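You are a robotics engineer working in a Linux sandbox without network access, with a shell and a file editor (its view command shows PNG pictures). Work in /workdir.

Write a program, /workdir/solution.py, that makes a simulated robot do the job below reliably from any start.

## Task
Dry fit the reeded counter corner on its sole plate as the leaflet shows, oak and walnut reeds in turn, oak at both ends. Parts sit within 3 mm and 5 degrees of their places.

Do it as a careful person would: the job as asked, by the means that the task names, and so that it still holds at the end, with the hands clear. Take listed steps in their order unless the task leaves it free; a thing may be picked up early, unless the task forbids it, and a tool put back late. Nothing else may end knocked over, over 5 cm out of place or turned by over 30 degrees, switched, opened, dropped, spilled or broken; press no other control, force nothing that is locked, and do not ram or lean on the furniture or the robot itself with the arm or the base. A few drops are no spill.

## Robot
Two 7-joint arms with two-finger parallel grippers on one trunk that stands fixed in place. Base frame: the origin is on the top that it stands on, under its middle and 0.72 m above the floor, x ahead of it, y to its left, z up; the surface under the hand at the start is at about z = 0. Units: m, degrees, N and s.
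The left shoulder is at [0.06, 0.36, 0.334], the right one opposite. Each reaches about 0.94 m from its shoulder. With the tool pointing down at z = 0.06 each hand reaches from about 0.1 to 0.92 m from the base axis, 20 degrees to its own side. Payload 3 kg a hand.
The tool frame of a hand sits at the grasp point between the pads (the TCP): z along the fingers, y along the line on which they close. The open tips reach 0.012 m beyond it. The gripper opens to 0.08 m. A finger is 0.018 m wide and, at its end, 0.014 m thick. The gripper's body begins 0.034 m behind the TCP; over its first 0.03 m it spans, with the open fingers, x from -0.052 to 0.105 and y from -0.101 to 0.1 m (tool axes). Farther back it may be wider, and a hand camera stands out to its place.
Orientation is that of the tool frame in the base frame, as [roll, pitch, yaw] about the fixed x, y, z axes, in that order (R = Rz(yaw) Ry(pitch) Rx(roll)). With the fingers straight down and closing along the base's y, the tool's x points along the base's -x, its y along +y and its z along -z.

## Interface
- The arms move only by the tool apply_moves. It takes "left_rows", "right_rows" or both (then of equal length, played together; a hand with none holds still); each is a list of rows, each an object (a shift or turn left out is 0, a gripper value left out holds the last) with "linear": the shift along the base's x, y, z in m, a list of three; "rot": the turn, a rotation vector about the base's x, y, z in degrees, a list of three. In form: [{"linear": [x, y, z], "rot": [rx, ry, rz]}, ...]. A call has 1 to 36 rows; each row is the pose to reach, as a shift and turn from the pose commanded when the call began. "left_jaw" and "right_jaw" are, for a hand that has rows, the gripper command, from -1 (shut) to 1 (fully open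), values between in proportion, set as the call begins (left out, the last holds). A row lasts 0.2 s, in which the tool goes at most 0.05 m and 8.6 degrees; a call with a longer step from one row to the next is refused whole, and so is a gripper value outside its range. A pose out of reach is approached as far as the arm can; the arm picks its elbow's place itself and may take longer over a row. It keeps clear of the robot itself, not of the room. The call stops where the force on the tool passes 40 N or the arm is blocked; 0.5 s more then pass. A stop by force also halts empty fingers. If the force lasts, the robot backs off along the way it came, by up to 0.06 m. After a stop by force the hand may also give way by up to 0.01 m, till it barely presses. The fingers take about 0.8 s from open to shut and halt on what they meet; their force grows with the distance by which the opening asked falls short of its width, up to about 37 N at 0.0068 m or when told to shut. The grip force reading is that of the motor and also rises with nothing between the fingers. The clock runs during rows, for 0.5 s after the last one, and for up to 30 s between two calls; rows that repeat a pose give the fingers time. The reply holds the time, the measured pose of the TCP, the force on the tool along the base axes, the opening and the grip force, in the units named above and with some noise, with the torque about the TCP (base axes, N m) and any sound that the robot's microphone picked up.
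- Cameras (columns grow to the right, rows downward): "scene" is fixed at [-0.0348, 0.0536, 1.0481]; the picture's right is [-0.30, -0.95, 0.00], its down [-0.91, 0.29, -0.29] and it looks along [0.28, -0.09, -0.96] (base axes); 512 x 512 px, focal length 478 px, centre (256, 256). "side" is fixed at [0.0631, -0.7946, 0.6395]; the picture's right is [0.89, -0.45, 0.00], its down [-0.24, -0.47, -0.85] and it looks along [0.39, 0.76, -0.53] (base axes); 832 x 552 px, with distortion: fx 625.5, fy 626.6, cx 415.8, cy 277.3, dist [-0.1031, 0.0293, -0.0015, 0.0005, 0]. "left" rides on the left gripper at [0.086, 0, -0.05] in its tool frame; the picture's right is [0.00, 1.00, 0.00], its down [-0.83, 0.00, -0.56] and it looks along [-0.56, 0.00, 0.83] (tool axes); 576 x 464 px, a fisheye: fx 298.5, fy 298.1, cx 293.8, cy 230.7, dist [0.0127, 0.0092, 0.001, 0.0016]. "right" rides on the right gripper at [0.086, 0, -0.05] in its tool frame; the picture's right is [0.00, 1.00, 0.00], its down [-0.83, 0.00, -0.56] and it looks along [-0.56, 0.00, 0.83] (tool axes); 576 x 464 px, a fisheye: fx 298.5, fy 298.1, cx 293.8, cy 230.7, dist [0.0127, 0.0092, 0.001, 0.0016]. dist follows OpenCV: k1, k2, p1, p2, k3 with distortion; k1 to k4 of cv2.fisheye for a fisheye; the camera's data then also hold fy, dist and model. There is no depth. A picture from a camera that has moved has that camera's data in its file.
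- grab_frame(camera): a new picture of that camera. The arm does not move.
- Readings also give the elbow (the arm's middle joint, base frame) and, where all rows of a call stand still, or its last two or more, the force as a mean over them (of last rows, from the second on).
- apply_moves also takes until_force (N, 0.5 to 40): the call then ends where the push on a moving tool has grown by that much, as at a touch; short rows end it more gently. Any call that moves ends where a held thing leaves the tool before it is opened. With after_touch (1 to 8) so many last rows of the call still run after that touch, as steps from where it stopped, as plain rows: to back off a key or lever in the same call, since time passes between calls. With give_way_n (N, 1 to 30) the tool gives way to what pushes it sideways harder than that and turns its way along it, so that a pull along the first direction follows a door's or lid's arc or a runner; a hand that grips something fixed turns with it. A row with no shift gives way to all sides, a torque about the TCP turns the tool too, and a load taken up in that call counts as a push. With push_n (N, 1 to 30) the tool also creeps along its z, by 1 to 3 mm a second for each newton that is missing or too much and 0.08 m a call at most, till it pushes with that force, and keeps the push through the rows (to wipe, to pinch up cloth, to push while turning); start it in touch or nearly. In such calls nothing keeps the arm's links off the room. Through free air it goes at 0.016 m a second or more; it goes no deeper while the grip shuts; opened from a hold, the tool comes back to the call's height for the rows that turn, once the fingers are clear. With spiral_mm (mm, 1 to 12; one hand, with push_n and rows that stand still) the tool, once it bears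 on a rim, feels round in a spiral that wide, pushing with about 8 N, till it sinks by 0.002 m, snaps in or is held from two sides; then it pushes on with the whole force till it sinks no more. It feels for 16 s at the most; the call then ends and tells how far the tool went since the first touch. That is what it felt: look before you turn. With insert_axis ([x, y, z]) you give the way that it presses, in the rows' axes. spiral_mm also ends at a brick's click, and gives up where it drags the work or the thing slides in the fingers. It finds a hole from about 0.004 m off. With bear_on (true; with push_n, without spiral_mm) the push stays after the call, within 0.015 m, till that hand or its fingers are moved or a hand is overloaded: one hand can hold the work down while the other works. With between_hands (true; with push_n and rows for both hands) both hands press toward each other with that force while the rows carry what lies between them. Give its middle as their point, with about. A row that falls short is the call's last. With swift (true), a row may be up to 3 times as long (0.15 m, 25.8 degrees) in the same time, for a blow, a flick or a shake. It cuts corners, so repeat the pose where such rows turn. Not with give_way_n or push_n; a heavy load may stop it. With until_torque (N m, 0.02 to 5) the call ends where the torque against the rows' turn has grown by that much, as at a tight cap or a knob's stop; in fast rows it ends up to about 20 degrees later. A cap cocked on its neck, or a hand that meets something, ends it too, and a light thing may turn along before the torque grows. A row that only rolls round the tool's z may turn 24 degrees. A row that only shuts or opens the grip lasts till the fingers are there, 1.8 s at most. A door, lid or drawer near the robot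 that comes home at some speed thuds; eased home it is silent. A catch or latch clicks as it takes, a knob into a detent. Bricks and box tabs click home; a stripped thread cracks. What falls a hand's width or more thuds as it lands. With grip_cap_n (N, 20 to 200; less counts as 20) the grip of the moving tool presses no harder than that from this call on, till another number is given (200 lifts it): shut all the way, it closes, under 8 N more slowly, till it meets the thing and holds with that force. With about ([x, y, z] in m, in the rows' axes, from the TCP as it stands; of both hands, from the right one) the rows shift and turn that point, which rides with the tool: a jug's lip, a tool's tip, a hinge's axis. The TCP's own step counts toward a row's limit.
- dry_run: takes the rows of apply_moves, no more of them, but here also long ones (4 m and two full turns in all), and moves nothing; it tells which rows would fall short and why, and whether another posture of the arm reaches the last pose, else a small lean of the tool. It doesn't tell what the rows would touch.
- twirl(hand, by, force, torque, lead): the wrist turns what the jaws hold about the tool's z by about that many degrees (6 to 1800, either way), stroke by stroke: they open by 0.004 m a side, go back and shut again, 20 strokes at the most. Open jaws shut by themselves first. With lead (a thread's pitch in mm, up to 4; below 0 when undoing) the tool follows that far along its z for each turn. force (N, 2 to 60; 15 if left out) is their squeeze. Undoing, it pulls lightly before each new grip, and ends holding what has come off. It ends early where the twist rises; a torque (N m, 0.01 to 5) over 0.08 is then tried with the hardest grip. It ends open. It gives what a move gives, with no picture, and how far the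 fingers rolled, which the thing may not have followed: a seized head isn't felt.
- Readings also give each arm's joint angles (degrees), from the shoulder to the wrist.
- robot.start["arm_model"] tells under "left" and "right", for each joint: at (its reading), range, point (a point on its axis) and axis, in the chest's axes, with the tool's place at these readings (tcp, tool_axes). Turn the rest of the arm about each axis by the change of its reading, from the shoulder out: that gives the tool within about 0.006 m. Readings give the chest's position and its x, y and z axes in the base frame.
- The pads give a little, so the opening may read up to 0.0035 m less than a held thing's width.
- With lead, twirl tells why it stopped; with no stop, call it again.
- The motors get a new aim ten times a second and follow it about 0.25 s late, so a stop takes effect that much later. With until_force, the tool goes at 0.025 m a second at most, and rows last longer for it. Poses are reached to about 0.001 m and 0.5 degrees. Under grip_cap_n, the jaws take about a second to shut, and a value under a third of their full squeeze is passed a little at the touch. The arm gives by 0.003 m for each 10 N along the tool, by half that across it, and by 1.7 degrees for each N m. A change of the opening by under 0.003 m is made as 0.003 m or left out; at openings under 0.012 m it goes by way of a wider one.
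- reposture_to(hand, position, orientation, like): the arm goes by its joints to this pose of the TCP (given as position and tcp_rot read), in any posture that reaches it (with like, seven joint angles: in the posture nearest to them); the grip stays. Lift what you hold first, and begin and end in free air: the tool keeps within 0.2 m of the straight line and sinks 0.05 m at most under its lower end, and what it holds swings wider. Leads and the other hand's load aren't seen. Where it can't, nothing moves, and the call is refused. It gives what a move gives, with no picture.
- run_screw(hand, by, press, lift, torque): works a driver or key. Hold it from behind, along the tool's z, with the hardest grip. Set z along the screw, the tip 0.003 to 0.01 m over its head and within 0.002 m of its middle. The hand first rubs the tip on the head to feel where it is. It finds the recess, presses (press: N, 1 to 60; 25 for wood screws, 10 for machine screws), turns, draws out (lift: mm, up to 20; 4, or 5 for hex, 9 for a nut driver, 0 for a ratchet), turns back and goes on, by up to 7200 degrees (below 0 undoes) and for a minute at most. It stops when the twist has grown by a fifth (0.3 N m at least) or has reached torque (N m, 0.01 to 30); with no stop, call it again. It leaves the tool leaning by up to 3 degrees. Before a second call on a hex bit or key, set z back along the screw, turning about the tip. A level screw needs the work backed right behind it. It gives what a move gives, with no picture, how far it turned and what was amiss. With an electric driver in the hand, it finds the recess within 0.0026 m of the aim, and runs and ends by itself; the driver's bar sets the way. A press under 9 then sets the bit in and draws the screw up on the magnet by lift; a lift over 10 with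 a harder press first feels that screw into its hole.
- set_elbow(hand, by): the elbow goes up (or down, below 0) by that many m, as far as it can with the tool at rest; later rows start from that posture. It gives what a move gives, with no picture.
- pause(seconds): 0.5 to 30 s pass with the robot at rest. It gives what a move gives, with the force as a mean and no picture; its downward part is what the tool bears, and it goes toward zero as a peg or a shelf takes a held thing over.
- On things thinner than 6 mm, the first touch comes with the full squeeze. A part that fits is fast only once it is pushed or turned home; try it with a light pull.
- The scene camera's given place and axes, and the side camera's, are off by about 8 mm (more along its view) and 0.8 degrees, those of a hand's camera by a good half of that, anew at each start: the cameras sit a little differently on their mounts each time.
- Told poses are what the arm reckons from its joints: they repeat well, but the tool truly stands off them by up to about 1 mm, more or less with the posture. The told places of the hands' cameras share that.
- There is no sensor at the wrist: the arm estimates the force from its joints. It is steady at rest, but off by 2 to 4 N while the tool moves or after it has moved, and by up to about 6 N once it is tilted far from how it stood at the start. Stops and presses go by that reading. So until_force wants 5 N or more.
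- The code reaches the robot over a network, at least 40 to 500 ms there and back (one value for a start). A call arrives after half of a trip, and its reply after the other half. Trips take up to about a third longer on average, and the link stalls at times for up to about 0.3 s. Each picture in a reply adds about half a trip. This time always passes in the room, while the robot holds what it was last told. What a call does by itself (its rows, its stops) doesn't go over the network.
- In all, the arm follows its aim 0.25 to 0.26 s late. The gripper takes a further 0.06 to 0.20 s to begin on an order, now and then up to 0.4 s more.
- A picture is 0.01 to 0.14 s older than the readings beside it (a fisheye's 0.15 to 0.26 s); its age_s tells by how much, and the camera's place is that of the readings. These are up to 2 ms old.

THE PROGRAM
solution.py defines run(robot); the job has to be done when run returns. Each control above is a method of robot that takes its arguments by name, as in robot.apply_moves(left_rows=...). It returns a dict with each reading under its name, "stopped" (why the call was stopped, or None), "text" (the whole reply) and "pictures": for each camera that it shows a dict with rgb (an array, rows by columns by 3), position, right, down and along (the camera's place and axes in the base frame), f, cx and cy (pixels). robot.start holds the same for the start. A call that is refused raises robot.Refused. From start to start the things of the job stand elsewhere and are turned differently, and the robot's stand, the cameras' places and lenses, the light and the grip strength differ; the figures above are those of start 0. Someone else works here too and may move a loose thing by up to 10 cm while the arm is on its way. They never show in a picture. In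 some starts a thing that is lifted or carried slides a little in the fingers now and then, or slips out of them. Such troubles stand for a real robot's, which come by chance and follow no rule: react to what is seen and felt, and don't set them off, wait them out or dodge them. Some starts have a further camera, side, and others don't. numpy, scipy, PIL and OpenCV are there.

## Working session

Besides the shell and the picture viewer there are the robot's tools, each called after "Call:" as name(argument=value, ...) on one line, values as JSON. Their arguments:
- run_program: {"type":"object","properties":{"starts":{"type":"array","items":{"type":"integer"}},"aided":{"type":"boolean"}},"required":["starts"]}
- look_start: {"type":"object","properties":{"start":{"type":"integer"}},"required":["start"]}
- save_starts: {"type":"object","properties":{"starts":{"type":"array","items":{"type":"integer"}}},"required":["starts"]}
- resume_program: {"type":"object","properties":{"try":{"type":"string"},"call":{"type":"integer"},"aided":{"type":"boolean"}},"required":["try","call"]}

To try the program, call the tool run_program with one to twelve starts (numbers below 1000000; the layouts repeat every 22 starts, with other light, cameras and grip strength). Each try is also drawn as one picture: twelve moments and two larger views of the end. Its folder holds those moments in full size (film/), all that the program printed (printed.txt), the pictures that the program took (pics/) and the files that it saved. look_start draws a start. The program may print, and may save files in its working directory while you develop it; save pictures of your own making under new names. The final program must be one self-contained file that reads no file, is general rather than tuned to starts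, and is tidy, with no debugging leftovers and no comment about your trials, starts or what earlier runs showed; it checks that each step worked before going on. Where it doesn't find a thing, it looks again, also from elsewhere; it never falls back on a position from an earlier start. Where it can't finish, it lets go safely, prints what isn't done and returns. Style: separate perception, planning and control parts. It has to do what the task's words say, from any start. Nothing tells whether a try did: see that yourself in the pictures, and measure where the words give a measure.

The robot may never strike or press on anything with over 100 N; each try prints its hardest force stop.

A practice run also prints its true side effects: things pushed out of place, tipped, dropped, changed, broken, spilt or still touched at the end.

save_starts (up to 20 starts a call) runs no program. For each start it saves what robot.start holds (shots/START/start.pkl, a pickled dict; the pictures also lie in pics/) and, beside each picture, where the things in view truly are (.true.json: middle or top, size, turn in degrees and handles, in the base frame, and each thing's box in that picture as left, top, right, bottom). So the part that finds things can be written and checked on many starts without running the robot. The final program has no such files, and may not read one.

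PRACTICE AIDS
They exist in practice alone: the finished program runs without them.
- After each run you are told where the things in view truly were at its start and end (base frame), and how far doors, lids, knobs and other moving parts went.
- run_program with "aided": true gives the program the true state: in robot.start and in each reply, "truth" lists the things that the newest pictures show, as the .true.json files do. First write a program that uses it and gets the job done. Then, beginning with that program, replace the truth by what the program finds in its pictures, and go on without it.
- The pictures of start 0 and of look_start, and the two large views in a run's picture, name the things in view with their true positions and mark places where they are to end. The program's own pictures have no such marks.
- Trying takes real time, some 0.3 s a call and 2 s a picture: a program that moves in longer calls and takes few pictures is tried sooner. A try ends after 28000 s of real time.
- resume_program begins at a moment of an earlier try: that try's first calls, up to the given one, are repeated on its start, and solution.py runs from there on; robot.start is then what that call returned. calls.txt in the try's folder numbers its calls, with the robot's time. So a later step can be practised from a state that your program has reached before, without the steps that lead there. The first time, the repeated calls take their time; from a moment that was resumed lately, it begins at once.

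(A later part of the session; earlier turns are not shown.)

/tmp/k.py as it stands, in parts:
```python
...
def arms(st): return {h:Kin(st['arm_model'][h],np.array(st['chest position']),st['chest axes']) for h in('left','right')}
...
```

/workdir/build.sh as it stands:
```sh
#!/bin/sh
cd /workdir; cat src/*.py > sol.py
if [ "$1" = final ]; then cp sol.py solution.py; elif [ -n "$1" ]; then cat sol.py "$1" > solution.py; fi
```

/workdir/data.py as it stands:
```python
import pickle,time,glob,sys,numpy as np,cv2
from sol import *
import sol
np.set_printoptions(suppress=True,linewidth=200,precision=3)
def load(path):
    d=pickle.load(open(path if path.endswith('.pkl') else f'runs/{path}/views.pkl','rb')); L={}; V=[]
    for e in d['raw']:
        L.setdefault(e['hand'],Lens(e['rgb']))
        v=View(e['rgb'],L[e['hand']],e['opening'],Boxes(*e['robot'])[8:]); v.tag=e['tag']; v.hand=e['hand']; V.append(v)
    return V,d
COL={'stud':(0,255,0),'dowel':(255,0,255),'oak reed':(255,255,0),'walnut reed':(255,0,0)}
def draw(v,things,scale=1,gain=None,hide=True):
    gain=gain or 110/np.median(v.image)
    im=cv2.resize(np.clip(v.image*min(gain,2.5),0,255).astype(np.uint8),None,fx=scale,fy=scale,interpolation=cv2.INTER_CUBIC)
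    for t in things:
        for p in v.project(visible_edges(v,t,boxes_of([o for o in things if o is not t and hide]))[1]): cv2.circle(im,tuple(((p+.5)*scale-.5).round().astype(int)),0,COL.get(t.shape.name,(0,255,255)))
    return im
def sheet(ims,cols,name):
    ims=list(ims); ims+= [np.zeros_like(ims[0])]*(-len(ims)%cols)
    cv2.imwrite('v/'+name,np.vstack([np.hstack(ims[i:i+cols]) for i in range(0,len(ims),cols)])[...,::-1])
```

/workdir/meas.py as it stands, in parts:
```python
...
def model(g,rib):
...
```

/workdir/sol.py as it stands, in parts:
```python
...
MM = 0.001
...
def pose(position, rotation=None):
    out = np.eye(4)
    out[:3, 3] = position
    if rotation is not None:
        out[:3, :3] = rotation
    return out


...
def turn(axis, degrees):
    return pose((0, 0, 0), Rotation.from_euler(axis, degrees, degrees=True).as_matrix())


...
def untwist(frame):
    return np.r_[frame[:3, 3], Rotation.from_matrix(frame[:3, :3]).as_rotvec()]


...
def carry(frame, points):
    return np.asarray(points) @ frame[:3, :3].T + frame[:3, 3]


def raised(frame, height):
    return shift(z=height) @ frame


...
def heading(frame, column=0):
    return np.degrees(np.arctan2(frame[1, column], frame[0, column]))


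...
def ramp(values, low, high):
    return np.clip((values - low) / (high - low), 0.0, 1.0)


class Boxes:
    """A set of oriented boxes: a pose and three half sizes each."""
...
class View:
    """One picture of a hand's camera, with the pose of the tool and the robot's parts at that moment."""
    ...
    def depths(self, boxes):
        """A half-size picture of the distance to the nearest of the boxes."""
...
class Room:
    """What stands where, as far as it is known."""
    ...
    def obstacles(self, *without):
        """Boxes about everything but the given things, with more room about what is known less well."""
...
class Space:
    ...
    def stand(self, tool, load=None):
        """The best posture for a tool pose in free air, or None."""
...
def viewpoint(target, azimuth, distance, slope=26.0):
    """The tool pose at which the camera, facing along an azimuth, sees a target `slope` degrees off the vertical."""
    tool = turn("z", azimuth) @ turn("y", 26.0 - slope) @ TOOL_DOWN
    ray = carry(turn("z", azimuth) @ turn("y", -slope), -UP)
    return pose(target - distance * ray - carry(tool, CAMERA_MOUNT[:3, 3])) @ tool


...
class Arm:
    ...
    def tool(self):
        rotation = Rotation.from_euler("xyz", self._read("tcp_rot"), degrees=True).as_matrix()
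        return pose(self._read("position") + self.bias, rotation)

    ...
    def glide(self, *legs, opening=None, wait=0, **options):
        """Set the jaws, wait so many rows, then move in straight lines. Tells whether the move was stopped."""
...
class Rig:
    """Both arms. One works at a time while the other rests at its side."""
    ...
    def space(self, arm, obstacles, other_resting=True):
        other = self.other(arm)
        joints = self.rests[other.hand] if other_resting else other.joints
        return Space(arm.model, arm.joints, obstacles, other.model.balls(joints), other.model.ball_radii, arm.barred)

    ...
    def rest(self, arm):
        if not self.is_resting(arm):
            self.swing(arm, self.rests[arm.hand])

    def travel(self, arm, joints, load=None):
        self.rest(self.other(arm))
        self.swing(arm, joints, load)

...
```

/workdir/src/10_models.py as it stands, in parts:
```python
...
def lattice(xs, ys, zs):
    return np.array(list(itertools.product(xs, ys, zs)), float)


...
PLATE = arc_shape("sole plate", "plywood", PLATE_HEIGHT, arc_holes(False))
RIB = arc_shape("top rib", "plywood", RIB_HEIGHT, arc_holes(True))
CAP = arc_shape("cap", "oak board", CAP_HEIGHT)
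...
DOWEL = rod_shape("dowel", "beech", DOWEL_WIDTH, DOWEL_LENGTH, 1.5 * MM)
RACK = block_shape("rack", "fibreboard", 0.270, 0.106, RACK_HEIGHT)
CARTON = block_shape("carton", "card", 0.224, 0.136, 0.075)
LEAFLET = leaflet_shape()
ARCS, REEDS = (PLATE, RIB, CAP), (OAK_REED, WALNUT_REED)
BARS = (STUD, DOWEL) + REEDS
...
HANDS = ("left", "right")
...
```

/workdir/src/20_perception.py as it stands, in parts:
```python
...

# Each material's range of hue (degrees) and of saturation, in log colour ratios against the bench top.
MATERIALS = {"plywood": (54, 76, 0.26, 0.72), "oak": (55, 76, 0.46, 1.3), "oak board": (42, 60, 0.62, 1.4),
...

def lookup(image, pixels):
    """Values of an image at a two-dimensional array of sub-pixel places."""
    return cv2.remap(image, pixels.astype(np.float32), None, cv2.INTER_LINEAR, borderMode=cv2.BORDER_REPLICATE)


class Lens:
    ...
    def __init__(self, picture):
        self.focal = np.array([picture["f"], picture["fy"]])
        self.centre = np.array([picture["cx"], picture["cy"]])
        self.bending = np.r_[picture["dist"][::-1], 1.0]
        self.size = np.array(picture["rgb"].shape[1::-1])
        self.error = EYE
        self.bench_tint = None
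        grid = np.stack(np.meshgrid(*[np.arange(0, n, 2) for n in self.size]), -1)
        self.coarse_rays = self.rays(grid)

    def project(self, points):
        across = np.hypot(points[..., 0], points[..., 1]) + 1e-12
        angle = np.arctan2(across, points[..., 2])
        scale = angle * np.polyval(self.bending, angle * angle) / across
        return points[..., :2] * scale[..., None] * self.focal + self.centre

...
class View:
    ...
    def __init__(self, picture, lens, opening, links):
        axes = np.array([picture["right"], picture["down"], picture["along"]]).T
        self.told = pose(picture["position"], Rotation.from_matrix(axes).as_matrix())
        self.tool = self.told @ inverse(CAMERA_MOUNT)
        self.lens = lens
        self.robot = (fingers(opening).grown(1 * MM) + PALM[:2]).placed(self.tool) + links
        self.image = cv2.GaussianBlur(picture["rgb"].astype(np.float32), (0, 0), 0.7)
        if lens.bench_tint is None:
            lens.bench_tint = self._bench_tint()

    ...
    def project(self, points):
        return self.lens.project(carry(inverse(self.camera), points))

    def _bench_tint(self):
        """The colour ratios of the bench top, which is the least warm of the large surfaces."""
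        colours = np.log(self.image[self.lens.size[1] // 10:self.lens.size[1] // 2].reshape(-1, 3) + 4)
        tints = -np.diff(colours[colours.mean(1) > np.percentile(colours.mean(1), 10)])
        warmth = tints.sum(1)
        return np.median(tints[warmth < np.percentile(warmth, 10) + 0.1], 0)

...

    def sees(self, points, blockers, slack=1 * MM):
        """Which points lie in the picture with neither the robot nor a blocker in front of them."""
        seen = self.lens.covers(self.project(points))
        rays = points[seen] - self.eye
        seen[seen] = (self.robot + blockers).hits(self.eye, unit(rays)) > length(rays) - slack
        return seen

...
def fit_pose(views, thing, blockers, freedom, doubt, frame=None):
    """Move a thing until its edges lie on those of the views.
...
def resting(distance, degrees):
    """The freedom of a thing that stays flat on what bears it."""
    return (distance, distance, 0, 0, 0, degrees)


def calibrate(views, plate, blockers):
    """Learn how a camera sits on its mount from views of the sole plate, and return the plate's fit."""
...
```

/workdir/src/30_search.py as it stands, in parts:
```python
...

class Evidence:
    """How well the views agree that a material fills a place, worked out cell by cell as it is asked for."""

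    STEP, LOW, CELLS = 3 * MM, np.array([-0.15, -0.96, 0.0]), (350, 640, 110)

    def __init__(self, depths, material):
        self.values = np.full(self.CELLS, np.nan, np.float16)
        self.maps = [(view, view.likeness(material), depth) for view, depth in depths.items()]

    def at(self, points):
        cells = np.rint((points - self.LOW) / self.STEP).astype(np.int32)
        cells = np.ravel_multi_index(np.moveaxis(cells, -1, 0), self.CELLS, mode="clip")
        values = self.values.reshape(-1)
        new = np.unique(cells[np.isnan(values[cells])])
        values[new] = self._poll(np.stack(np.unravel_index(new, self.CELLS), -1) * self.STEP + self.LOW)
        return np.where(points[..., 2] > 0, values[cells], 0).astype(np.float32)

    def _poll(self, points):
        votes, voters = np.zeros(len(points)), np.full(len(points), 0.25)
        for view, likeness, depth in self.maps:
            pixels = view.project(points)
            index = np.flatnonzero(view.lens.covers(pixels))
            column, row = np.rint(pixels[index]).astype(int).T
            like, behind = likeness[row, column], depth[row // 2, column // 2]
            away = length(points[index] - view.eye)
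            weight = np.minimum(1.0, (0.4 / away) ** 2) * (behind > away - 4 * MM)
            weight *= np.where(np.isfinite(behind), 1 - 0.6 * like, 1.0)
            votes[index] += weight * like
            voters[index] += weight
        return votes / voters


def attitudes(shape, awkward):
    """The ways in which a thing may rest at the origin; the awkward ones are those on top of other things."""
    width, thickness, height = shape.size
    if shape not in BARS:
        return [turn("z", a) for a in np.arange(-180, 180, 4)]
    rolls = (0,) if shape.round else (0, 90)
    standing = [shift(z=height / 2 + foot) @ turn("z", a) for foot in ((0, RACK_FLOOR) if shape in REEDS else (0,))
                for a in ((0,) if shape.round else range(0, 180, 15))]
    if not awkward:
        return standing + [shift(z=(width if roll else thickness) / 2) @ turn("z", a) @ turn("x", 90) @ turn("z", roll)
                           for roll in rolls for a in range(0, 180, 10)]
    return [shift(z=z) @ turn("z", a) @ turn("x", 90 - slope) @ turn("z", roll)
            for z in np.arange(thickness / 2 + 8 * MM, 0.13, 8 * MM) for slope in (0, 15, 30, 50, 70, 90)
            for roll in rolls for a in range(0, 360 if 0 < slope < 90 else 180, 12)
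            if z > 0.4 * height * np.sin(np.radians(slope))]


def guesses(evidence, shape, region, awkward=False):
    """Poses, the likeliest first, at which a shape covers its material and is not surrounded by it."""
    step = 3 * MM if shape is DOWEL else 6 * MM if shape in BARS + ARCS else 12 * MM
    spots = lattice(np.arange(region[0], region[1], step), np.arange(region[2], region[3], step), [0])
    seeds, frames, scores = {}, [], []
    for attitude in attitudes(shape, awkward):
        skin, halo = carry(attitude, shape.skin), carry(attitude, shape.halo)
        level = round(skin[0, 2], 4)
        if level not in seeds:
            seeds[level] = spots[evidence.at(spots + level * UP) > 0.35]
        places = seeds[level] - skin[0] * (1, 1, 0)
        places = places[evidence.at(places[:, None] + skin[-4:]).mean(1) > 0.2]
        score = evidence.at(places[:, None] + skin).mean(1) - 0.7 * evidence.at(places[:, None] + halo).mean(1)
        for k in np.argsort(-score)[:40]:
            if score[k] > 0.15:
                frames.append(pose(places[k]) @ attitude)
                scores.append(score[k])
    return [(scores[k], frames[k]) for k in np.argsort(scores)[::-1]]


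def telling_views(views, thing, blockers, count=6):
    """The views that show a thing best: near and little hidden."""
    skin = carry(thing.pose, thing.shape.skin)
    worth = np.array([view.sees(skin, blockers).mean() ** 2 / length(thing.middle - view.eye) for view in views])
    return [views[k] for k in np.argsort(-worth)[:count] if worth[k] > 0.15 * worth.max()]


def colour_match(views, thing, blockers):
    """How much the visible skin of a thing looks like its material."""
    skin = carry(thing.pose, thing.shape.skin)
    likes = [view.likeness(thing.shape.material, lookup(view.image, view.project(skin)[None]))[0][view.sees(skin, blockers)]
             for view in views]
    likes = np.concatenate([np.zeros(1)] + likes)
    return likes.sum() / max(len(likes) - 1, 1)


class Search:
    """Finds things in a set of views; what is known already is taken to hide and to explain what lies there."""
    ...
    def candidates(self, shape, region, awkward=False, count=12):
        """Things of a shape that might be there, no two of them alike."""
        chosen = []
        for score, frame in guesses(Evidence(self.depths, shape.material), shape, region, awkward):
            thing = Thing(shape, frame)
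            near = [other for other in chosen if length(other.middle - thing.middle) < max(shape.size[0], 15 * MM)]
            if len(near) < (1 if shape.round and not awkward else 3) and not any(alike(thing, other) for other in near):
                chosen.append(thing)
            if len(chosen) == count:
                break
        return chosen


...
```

View /workdir/v/a.png

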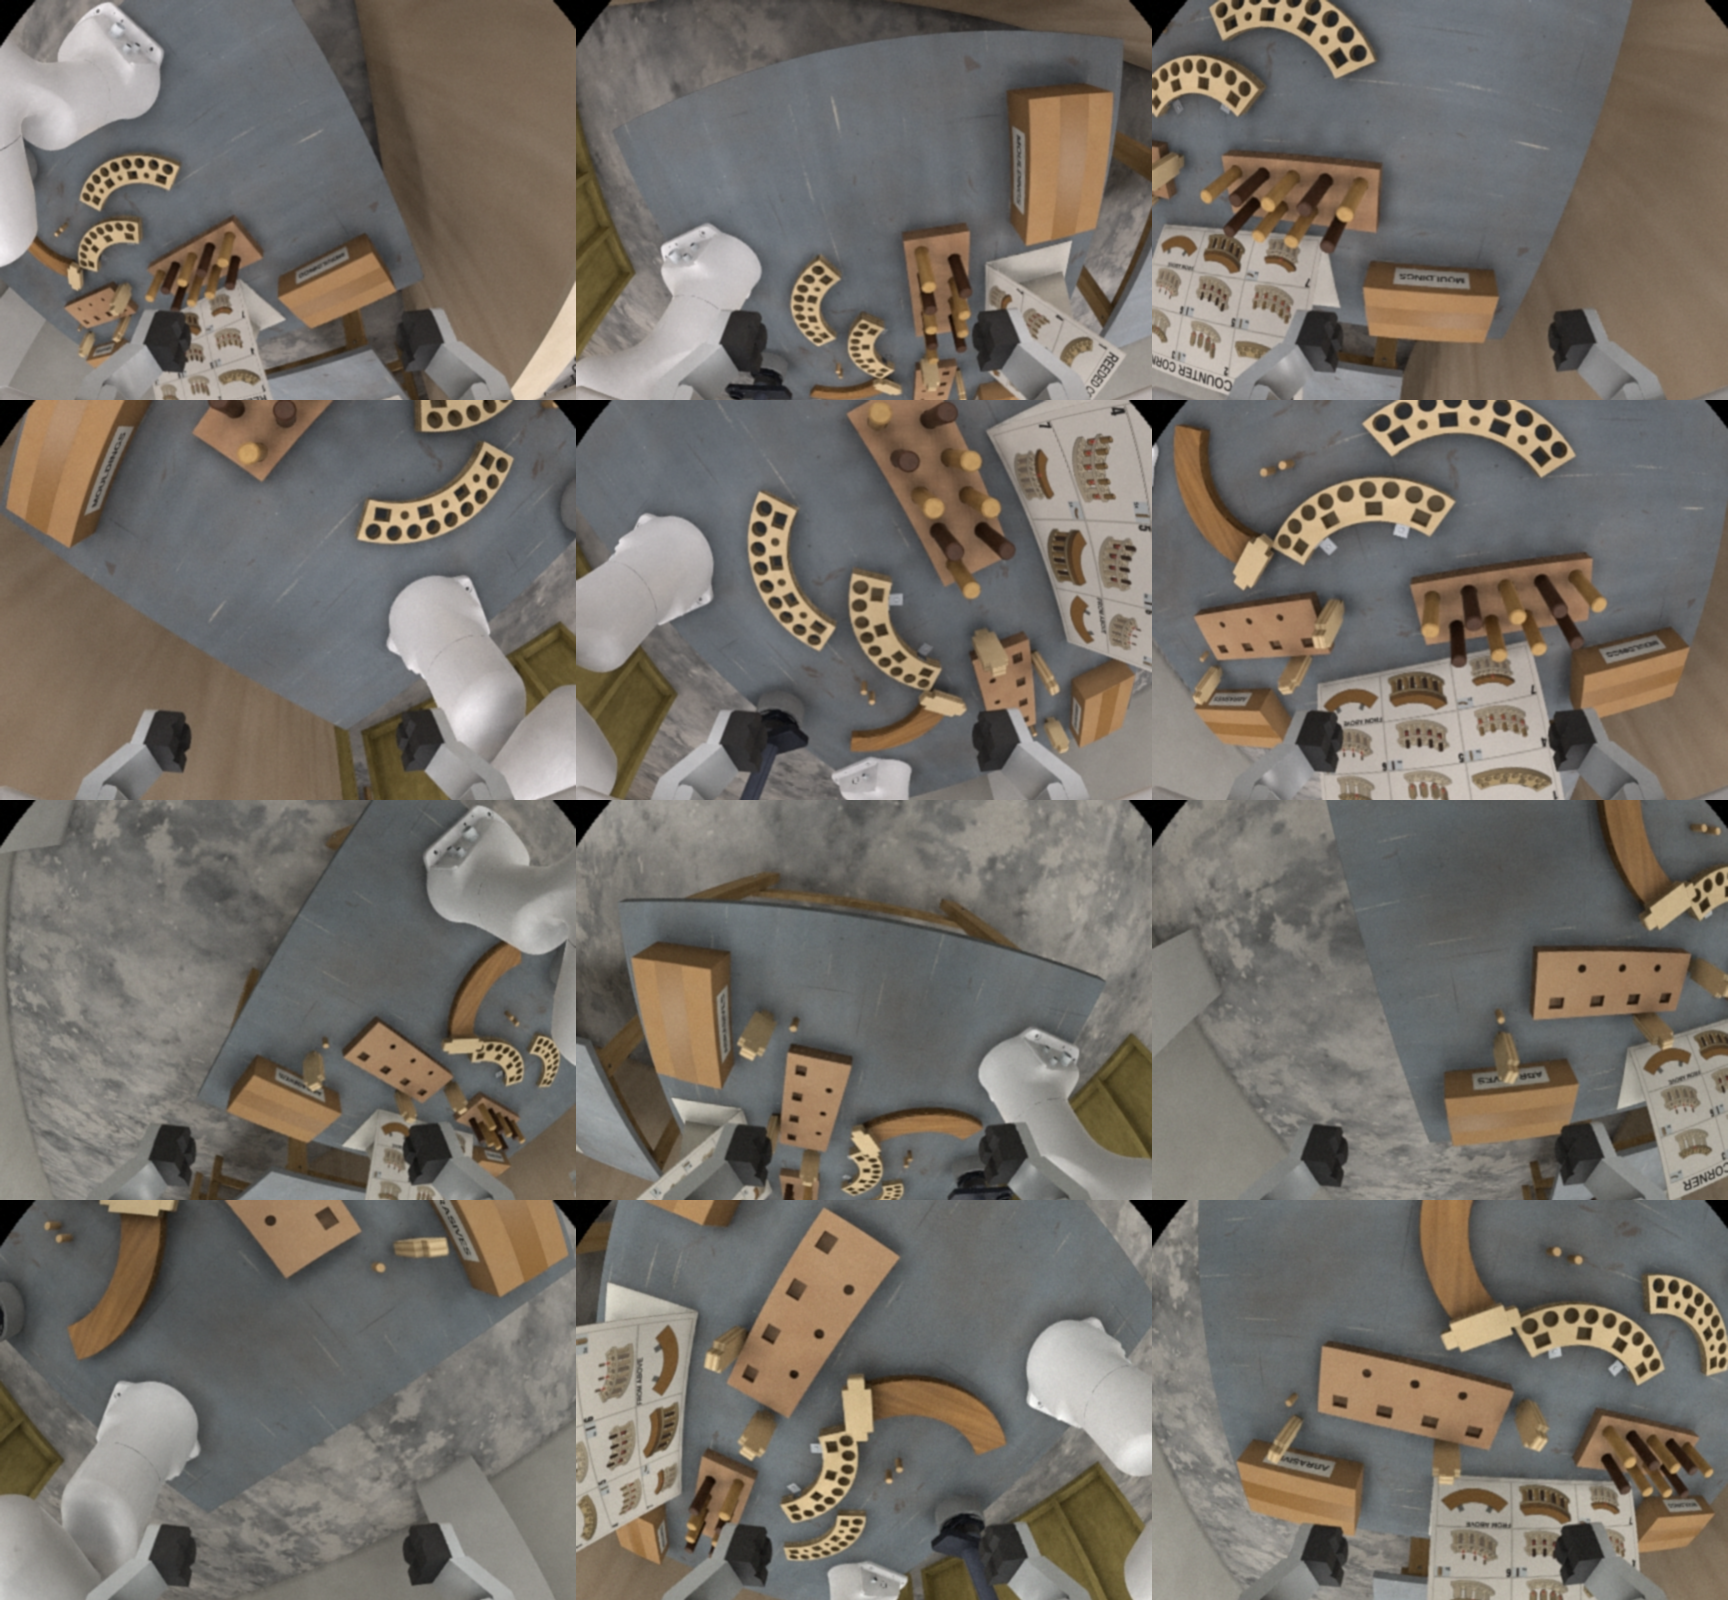

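```bash
cd /workdir && python3 - <<'E'
p='src/20_perception.py'; s=open(p).read()
a=s.index('    def _bench_tint'); b=s.index('    def sees')
s=s[:a]+'''    def _bench_colour(self):
        """The log colour of the bench top, which is cooler than what stands on it and darker than the leaflet."""
        spots = lattice(np.arange(0.1, 0.6, 0.01), np.arange(-0.4, 0.4, 0.01), [0])
        colours = np.log(self.colours(spots[self.sees(spots, Boxes())]) + 4)
        warmth = colours[:, 0] - colours[:, 2]
        return np.median(colours[warmth < np.percentile(warmth, 40)], 0)

    def colours(self, points):
        return lookup(self.image, self.project(points)[None])[0] if len(points) else np.zeros((0, 3))

    def likeness(self, material, colours=None):
        """From 0 to 1, how much each pixel, or each of the given colours, looks like a material."""
        logs = np.log((self.image if colours is None else colours) + 4) - self.lens.bench_colour
        red, yellow = np.moveaxis(-np.diff(logs), -1, 0)
        measures = np.degrees(np.arctan2(yellow, red)), np.hypot(red, yellow), logs[..., 1]
        like = 1.0
        for values, (low, high), blur in zip(measures, MATERIALS[material], (3.0, 0.05, 0.1)):
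            like = like * ramp(values, low - blur, low + blur) * ramp(-values, -high - blur, -high + blur)
        return like

'''+s[b:]
s=s.replace('''        if lens.bench_tint is None:
            lens.bench_tint = self._bench_tint()''','''        if lens.bench_colour is None:
            lens.bench_colour = self._bench_colour()''').replace('self.bench_tint = None','self.bench_colour = None')
a=s.index('# Each material'); b=s.index('def lookup')
s=s[:a]+'''# Each material's range of hue (degrees), saturation and brightness, in log colour ratios against the bench top.
MATERIALS = {"plywood": ((53, 77), (0.23, 0.78), (-2, 2)),
             "oak": ((54, 77), (0.43, 1.36), (-2, 2)),
             "oak board": ((41, 61), (0.59, 1.46), (-2, 2)),
             "walnut": ((4, 43), (0.19, 1.16), (-3, 0.05)),
             "beech": ((43, 67), (0.29, 0.91), (-2, 2)),
             "fibreboard": ((29, 51), (0.29, 0.81), (-0.2, 2)),
             "card": ((42, 63), (0.43, 1.26), (-2, 2)),
             "paper": ((-200, 200), (-1, 0.25), (0.25, 3))}


'''+s[b:]
open(p,'w').write(s)
p='src/30_search.py'; s=open(p).read()
s=s.replace('''    likes = [view.likeness(thing.shape.material, lookup(view.image, view.project(skin)[None]))[0][view.sees(skin, blockers)]
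             for view in views]
    likes = np.concatenate([np.zeros(1)] + likes)
    return likes.sum() / max(len(likes) - 1, 1)''','''    likes = [view.likeness(thing.shape.material, view.colours(skin[view.sees(skin, blockers)])) for view in views]
    return sum(like.sum() for like in likes) / max(1, sum(len(like) for like in likes))''')
open(p,'w').write(s)
E
./build.sh; cat > t4.py <<'E'
from data import *
for run in sys.argv[1:]:
    V,d=load(run); print(run,[ (v.hand[0],v._bench_colour().round(2).tolist()) for v in V[::2]])
    t=time.time(); S=Search(V[:12],[]); print('depth',time.time()-t)
    c=S.candidates(PLATE,(0.05,.7,-.6,.6),count=6); print('cand',time.time()-t)
    plate=c[0]
    for h in HANDS:
        vs=[v for v in V if v.hand==h]; f=calibrate(vs,plate,Boxes()); e=untwist(vs[0].lens.error)
        print(h,e[:3]*1e3,np.degrees(e[3:]),'sup %.2f %d'%(f.support,f.count),plate.at(f.pose).middle*1e3,round(heading(f.pose),2),time.time()-t)
    plate=plate.at(f.pose)
    S=Search(V,[plate])
    for shape in (LEAFLET,CARTON,RACK,RIB,CAP):
        t=time.time()
        for th in S.candidates(shape,(0.,.85,-.8,.8),count=5):
            vs=telling_views(V,th,Boxes()); f=fit_pose(vs,th,Boxes(),resting(.02,8),12*MM)
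            print('  ',shape.name,th.middle,round(heading(th.pose)),'->',th.at(f.pose).middle,round(heading(f.pose),1),'sup %.2f %d'%(f.support,f.count),'col %.2f'%colour_match(vs,th.at(f.pose),Boxes()))
        print(time.time()-t)
E
python3 t4.py 007_start0 007_start1
```

```text
007_start0 [('l', [4.5, 4.519999980926514, 4.550000190734863]), ('l', [4.489999771118164, 4.519999980926514, 4.559999942779541]), ('l', [4.550000190734863, 4.579999923706055, 4.610000133514404]), ('r', [4.539999961853027, 4.579999923706055, 4.590000152587891]), ('r', [4.519999980926514, 4.559999942779541, 4.570000171661377]), ('r', [4.489999771118164, 4.53000020980835, 4.539999961853027]), ('r', [4.510000228881836, 4.559999942779541, 4.579999923706055]), ('r', [4.480000019073486, 4.53000020980835, 4.53000020980835]), ('l', [4.519999980926514, 4.550000190734863, 4.579999923706055])]
depth 1.5276024341583252
cand 5.160154581069946
left [-0.562  2.179 -3.95 ] [-0.44   0.419  0.168] sup 0.94 3179 [284.07   49.963  12.   ] -179.89 7.398608684539795
right [-2.973 -3.034 -2.683] [-0.223  0.292 -0.001] sup 0.97 2768 [284.622  49.361  12.   ] 179.94 9.529541254043579
   leaflet [0.649 0.076 0.138] 4 -> [0.652 0.067 0.138] 5.1 sup 0.54 773 col 0.65
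   leaflet [0.649 0.088 0.138] 4 -> [0.65  0.088 0.138] 5.3 sup 0.55 789 col 0.62
   leaflet [0.661 0.076 0.138] 0 -> [0.655 0.086 0.138] 3.1 sup 0.38 774 col 0.68
   leaflet [0.649 0.1   0.138] 4 -> [0.649 0.099 0.138] 5.3 sup 0.44 807 col 0.67
   leaflet [0.661 0.088 0.138] 0 -> [0.655 0.087 0.138] 2.9 sup 0.38 774 col 0.67
18.4819393157959
   carton [ 0.636 -0.392  0.037] -92 -> [ 0.649 -0.392  0.037] -93.4 sup 0.49 1054 col 0.66
   carton [0.636 0.484 0.037] -88 -> [0.649 0.482 0.037] -85.5 sup 0.38 1066 col 0.68
   carton [0.636 0.484 0.037] -84 -> [0.649 0.482 0.037] -84.5 sup 0.42 1066 col 0.68
   carton [ 0.636 -0.392  0.037] 92 -> [ 0.649 -0.392  0.037] 86.8 sup 0.49 1054 col 0.66
   carton [ 0.636 -0.392  0.037] -96 -> [ 0.649 -0.392  0.037] -93.5 sup 0.49 1054 col 0.66
6.805272340774536
   rack [ 0.432 -0.2    0.014] -96 -> [ 0.433 -0.197  0.014] -95.0 sup 0.67 1216 col 0.90
   rack [ 0.432 -0.2    0.014] 88 -> [ 0.433 -0.197  0.014] 85.0 sup 0.67 1216 col 0.90
   rack [ 0.432 -0.212  0.014] -92 -> [ 0.432 -0.205  0.014] -94.9 sup 0.66 1219 col 0.91
   rack [0.456 0.232 0.014] -88 -> [0.452 0.239 0.014] -89.6 sup 0.71 1232 col 0.58
   rack [0.456 0.232 0.014] 88 -> [0.452 0.239 0.014] 90.4 sup 0.71 1232 col 0.58
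5.819793224334717
   top rib [0.202 0.224 0.009] 164 -> [0.201 0.225 0.009] 163.0 sup 1.00 2732 col 1.00
   top rib [0.202 0.23  0.009] 164 -> [0.201 0.225 0.009] 163.0 sup 1.00 2732 col 1.00
   top rib [0.202 0.218 0.009] 164 -> [0.201 0.225 0.009] 163.0 sup 1.00 2732 col 1.00
   top rib [0.19  0.162 0.009] -176 -> [0.195 0.164 0.009] -173.1 sup 0.44 3004 col 0.85
   top rib [0.195 0.162 0.009] -172 -> [0.195 0.164 0.009] -173.0 sup 0.44 2995 col 0.85
11.246256828308105
   cap [ 0.628 -0.016  0.011] 164 -> [ 0.624 -0.026  0.011] 161.2 sup 0.11 679 col 0.22
   cap [ 0.627 -0.016  0.011] 168 -> [ 0.62  -0.025  0.011] 168.7 sup 0.11 716 col 0.26
   cap [ 0.627 -0.022  0.011] 168 -> [ 0.621 -0.033  0.011] 164.8 sup 0.11 680 col 0.21
   cap [0.49  0.261 0.011] 12 -> [0.498 0.261 0.011] 8.1 sup 0.12 752 col 0.23
   cap [ 0.243 -0.148  0.011] -56 -> [ 0.256 -0.151  0.011] -52.4 sup 0.45 1048 col 0.17
4.701939105987549
007_start1 [('l', [4.239999771118164, 4.320000171661377, 4.349999904632568]), ('l', [4.289999961853027, 4.380000114440918, 4.420000076293945]), ('l', [4.369999885559082, 4.449999809265137, 4.489999771118164]), ('r', [4.440000057220459, 4.46999979019165, 4.46999979019165]), ('r', [4.400000095367432, 4.429999828338623, 4.429999828338623]), ('r', [4.46999979019165, 4.5, 4.510000228881836]), ('r', [4.5, 4.539999961853027, 4.550000190734863])]
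depth 1.4591140747070312
cand 4.273143529891968
left [ 2.411 -1.52  -0.305] [0.084 0.123 0.676] sup 0.99 2875 [234.574 200.463  12.   ] 179.41 6.024402141571045
right [-1.921 -0.697 -3.403] [-0.05  -0.046 -0.193] sup 0.97 1376 [234.685 201.428  12.   ] -180.0 7.275419473648071
   leaflet [0.613 0.232 0.138] -4 -> [0.617 0.238 0.138] -1.1 sup 0.41 1168 col 0.71
   leaflet [0.661 0.232 0.138] 16 -> [0.662 0.23  0.138] 15.0 sup 0.11 1129 col 0.79
   leaflet [0.649 0.232 0.138] 12 -> [0.653 0.226 0.138] 11.5 sup 0.13 1136 col 0.78
   leaflet [0.613 0.244 0.138] -4 -> [0.615 0.243 0.138] -2.4 sup 0.35 1177 col 0.77
   leaflet [ 0.755 -0.68   0.138] -180 -> [ 0.755 -0.68   0.138] -180.0 sup 0.00 0 col 0.84
16.252787828445435
   carton [0.6   0.628 0.037] 92 -> [0.605 0.625 0.037] 93.2 sup 0.56 1047 col 0.87
   carton [0.6   0.628 0.037] -84 -> [0.605 0.625 0.037] -86.8 sup 0.56 1047 col 0.87
   carton [0.6   0.628 0.037] -92 -> [0.605 0.626 0.037] -86.8 sup 0.56 1047 col 0.87
   carton [ 0.6   -0.236  0.037] -92 -> [ 0.6   -0.24   0.037] -94.0 sup 0.58 1031 col 0.80
   carton [ 0.588 -0.248  0.037] 88 -> [ 0.6   -0.24   0.037] 86.7 sup 0.59 1038 col 0.80
6.34295916557312
   rack [ 0.384 -0.068  0.014] 88 -> [ 0.388 -0.068  0.014] 88.3 sup 0.56 1023 col 0.93
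   rack [ 0.384 -0.068  0.014] -96 -> [ 0.388 -0.068  0.014] -91.7 sup 0.56 1023 col 0.93
   rack [ 0.396 -0.068  0.014] 92 -> [ 0.388 -0.068  0.014] 88.4 sup 0.58 1023 col 0.93
   rack [0.408 0.448 0.014] 84 -> [0.409 0.448 0.014] 84.2 sup 0.65 1181 col 0.55
   rack [0.408 0.448 0.014] -92 -> [0.409 0.448 0.014] -95.8 sup 0.65 1181 col 0.55
6.116657018661499
   top rib [0.148 0.606 0.009] -32 -> [0.143 0.607 0.009] -35.0 sup 0.95 1917 col 0.94
   top rib [0.147 0.6   0.009] -36 -> [0.143 0.607 0.009] -35.0 sup 0.95 1917 col 0.94
   top rib [0.147 0.606 0.009] -36 -> [0.143 0.607 0.009] -35.0 sup 0.95 1917 col 0.94
   top rib [0.172 0.666 0.009] -8 -> [0.169 0.676 0.009] -5.9 sup 0.52 1966 col 0.62
   top rib [0.171 0.66  0.009] -12 -> [0.167 0.663 0.009] -11.2 sup 0.46 1985 col 0.73
10.79021954536438
   cap [0.573 0.128 0.011] 168 -> [0.571 0.136 0.011] 164.0 sup 0.13 744 col 0.26
   cap [0.573 0.134 0.011] 168 -> [0.571 0.137 0.011] 164.4 sup 0.13 744 col 0.27
   cap [0.574 0.14  0.011] 164 -> [0.571 0.137 0.011] 164.1 sup 0.13 744 col 0.26
   cap [0.446 0.464 0.011] 4 -> [0.448 0.462 0.011] 5.5 sup 0.10 885 col 0.22
   cap [0.458 0.524 0.011] 4 -> [0.458 0.526 0.011] 2.1 sup 0.07 865 col 0.24
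5.577312707901001
```

```bash
cd /workdir && python3 - <<'E'
p='src/30_search.py'; s=open(p).read()
a=s.index('class Evidence'); b=s.index('    def _poll')
s=s[:a]+'''class Evidence:
    """How well the views agree that a material fills a place, worked out cell by cell as it is asked for."""

    STEP, LOW, CELLS = 3 * MM, np.array([-0.45, -1.2, -0.06]), (540, 800, 125)

    def __init__(self, depths, material):
        self.values = np.zeros(np.prod(self.CELLS), np.uint8)
        self.maps = [(view, view.likeness(material, view.image[::2, ::2]), depth) for view, depth in depths.items()]

    def _steps(self, offsets):
        return np.rint(offsets / self.STEP).astype(np.int64) @ (self.CELLS[1] * self.CELLS[2], self.CELLS[2], 1)

    def about(self, places, offsets):
        """The mean evidence at the offsets about each of the places."""
        cells = self._steps(places - self.LOW)[:, None] + self._steps(offsets)
        new = np.unique(cells[self.values[cells] == 0])
        if len(new):
            points = np.stack(np.unravel_index(new, self.CELLS), -1) * self.STEP + self.LOW
            self.values[new] = 1 + 254 * self._poll(points) * (points[:, 2] > 0)
        return (self.values[cells].mean(1) - 1) / 254

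'''+s[b:]
s=s.replace('''            column, row = np.rint(pixels[index]).astype(int).T
            like, behind = likeness[row, column], depth[row // 2, column // 2]''','''            column, row = np.rint(pixels[index] / 2).astype(int).T
            like, behind = likeness[row, column], depth[row, column]''')
a=s.index('def guesses'); b=s.index('def telling_views')
s=s[:a]+'''def guesses(evidence, shape, region, awkward):
    """Poses, the likeliest first, at which a shape covers its material and is not surrounded by it."""
    step = evidence.STEP * (1 if shape is DOWEL else 2 if shape in BARS + ARCS else 4)
    spots = lattice(np.arange(region[0], region[1], step), np.arange(region[2], region[3], step), [0])
    seeds, frames, scores = {}, [], []
    for attitude in attitudes(shape, awkward):
        skin, halo = carry(attitude, shape.skin), carry(attitude, shape.halo)
        anchor = skin[0] * (1, 1, 0)
        level = round(skin[0, 2] / evidence.STEP)
        if level not in seeds:
            seeds[level] = spots[evidence.about(spots, skin[:1] - anchor) > 0.3]
        places = seeds[level][evidence.about(seeds[level], skin[-4:] - anchor) > 0.2]
        cover = evidence.about(places, skin - anchor)
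        places, cover = places[cover > 0.3], cover[cover > 0.3]
        score = cover - 0.7 * evidence.about(places, halo - anchor)
        for k in np.argsort(-score)[:60]:
            frames.append(pose(places[k] - anchor) @ attitude)
            scores.append(score[k])
    return [frames[k] for k in np.argsort(scores)[::-1] if scores[k] > 0.15]


'''+s[b:]
s=s.replace('for score, frame in guesses','for frame in guesses')
s=s.replace('''    if shape not in BARS:
        return [turn("z", a) for a in np.arange(-180, 180, 4)]''','''    if shape not in BARS:
        return [turn("z", a) for a in np.arange(-1, 1, 1 / 45) * (180 if shape in ARCS else 45 if shape is LEAFLET else 90)]''')
open(p,'w').write(s)
E
./build.sh; cat > hook_collect.py <<'E'

import pickle, time
def run(robot):
    room = Room(); rig = Rig(robot, room); views = []; raw = []
    t0 = time.time()
    def look(arm, tag):
        v = rig.look(arm); views.append(v)
        raw.append(dict(tag=tag, hand=arm.hand, rgb=v.raw, opening=arm.opening, robot=(v.robot.frames, v.robot.halves), joints={h: a.joints for h, a in rig.arms.items()}))
    init = View.__init__
    def init2(self, picture, *a):
        init(self, picture, *a); self.raw = picture
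    View.__init__ = init2
    def save():
        pickle.dump(dict(raw=raw, start={k: v for k, v in robot.start.items() if k != 'pictures'}), open('views.pkl', 'wb'))
    def look_at(arm, target, azimuth, distance, tag):
        options = sorted(itertools.product((0, 15, -15, 30, -30), (0, 0.06, 0.12), (26, 8, 42)), key=lambda o: abs(o[0]) / 20 + o[1] / 0.05 + abs(o[2] - 26) / 12)
        for turn_by, more, slope in options:
            reach = rig.space(arm, room.obstacles()).stand(viewpoint(np.array(target), azimuth + turn_by, distance + more, slope))
            if reach and reach.cost < 3:
                try:
                    rig.travel(arm, reach.joints); look(arm, tag)
                    return
                except Mishap as e:
                    print(e)
        print('no view', arm.hand, target, azimuth)
    for arm in rig.arms.values():
        arm.glide((raised(arm.tool, 0.38 - arm.tool[2, 3]), 0.2))
    for arm in rig.arms.values():
        rig.rest(arm)
    for arm in rig.arms.values():
        s = arm.model.side
        look(arm, 'rest')
        for target, az in (((0.36, s*0.47, 0), -s*100), ((0.42, s*0.47, 0), s*10), ((0.27, s*0.47, 0), s*130), ((0.3, s*0.15, 0), -s*120), ((0.42, s*0.15, 0), -s*10)):
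            look_at(arm, target, az, 0.45, 'survey')
    search = Search(views, [])
    best = None
    for thing in search.candidates(PLATE, (0.05, 0.7, -0.6, 0.6), count=6):
        if best is None and abs(abs(heading(thing.pose)) - 180) < 25 and 0.2 < thing.middle[0] < 0.36 and abs(thing.middle[1]) < 0.26:
            best = thing
    middle = best.middle if best else np.array([0.28, 0, 0])
    for arm in list(rig.arms.values())[::-1]:
        s = arm.model.side
        for az in (-s*90, -s*10, s*70):
            look_at(arm, middle, az, 0.29, 'plate')
    save()
E
./build.sh hook_collect.py; python3 t4.py 007_start19 | cut -c1-150
```

```text
007_start19 [('l', [4.5, 4.559999942779541, 4.599999904632568]), ('l', [4.25, 4.300000190734863, 4.349999904632568]), ('l', [4.300000190734863, 4.3600
depth 1.4447176456451416
cand 3.890892505645752
left [4.187 1.989 0.601] [-0.164 -0.117 -0.013] sup 0.99 2541 [ 284.696 -149.812   12.   ] 180.0 5.933568716049194
right [-3.339 -1.377 -1.089] [ 0.206  0.353 -0.455] sup 0.99 3719 [ 285.587 -150.381   12.   ] 179.94 8.541476249694824
   leaflet [ 0.661 -0.152  0.138] -3 -> [ 0.665 -0.141  0.138] -2.0 sup 0.48 919 col 0.64
   leaflet [ 0.661 -0.152  0.138] -5 -> [ 0.665 -0.142  0.138] -2.2 sup 0.43 975 col 0.64
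   leaflet [ 0.661 -0.152  0.138] -7 -> [ 0.665 -0.142  0.138] -2.4 sup 0.44 977 col 0.64
   leaflet [ 0.673 -0.14   0.138] -6 -> [ 0.666 -0.143  0.138] -2.0 sup 0.49 963 col 0.60
   leaflet [ 0.673 -0.14   0.138] -8 -> [ 0.665 -0.142  0.138] -2.2 sup 0.43 975 col 0.64
11.233732461929321
   carton [ 0.648 -0.584  0.037] 88 -> [ 0.649 -0.59   0.037] 87.6 sup 0.55 1016 col 0.79
   carton [ 0.636 -0.584  0.037] -90 -> [ 0.65  -0.59   0.037] -92.7 sup 0.57 1057 col 0.83
   carton [ 0.636 -0.584  0.037] 86 -> [ 0.65  -0.59   0.037] 87.2 sup 0.57 1057 col 0.83
   carton [0.648 0.28  0.037] -86 -> [0.649 0.28  0.037] -85.6 sup 0.56 1001 col 0.87
   carton [0.636 0.28  0.037] -88 -> [0.649 0.281 0.037] -85.7 sup 0.57 1001 col 0.87
6.510561943054199
   rack [ 0.444 -0.416  0.014] -90 -> [ 0.444 -0.414  0.014] -89.0 sup 0.69 1159 col 0.94
   rack [ 0.444 -0.416  0.014] -86 -> [ 0.444 -0.414  0.014] -89.0 sup 0.69 1159 col 0.94
   rack [ 0.444 -0.416  0.014] 86 -> [ 0.444 -0.414  0.014] 91.0 sup 0.69 1159 col 0.94
   rack [0.42  0.148 0.014] -90 -> [0.414 0.138 0.014] -88.9 sup 0.65 1148 col 0.31
6.2568206787109375
   top rib [0.16  0.167 0.009] 68 -> [0.157 0.163 0.009] 69.8 sup 0.98 1789 col 0.98
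   top rib [0.154 0.167 0.009] 68 -> [0.157 0.163 0.009] 69.8 sup 0.98 1789 col 0.98
   top rib [0.16  0.165 0.009] 64 -> [0.157 0.163 0.009] 69.8 sup 0.98 1789 col 0.98
   top rib [0.214 0.162 0.009] 52 -> [0.217 0.159 0.009] 49.2 sup 0.24 2058 col 0.84
   top rib [0.212 0.134 0.009] 36 -> [0.218 0.12  0.009] 40.7 sup 0.51 1984 col 0.67
11.740959882736206
   cap [ 0.636 -0.244  0.011] 156 -> [ 0.624 -0.252  0.011] 155.2 sup 0.11 637 col 0.21
   cap [ 0.224 -0.498  0.011] 96 -> [ 0.238 -0.494  0.011] 106.2 sup 0.05 872 col 0.21
   cap [ 0.628 -0.25   0.011] 164 -> [ 0.623 -0.248  0.011] 162.2 sup 0.11 683 col 0.33
   cap [ 0.628 -0.256  0.011] 164 -> [ 0.621 -0.257  0.011] 165.4 sup 0.10 687 col 0.32
   cap [ 0.231 -0.482  0.011] 88 -> [ 0.245 -0.474  0.011] 87.8 sup 0.12 896 col 0.20
5.369478225708008
```

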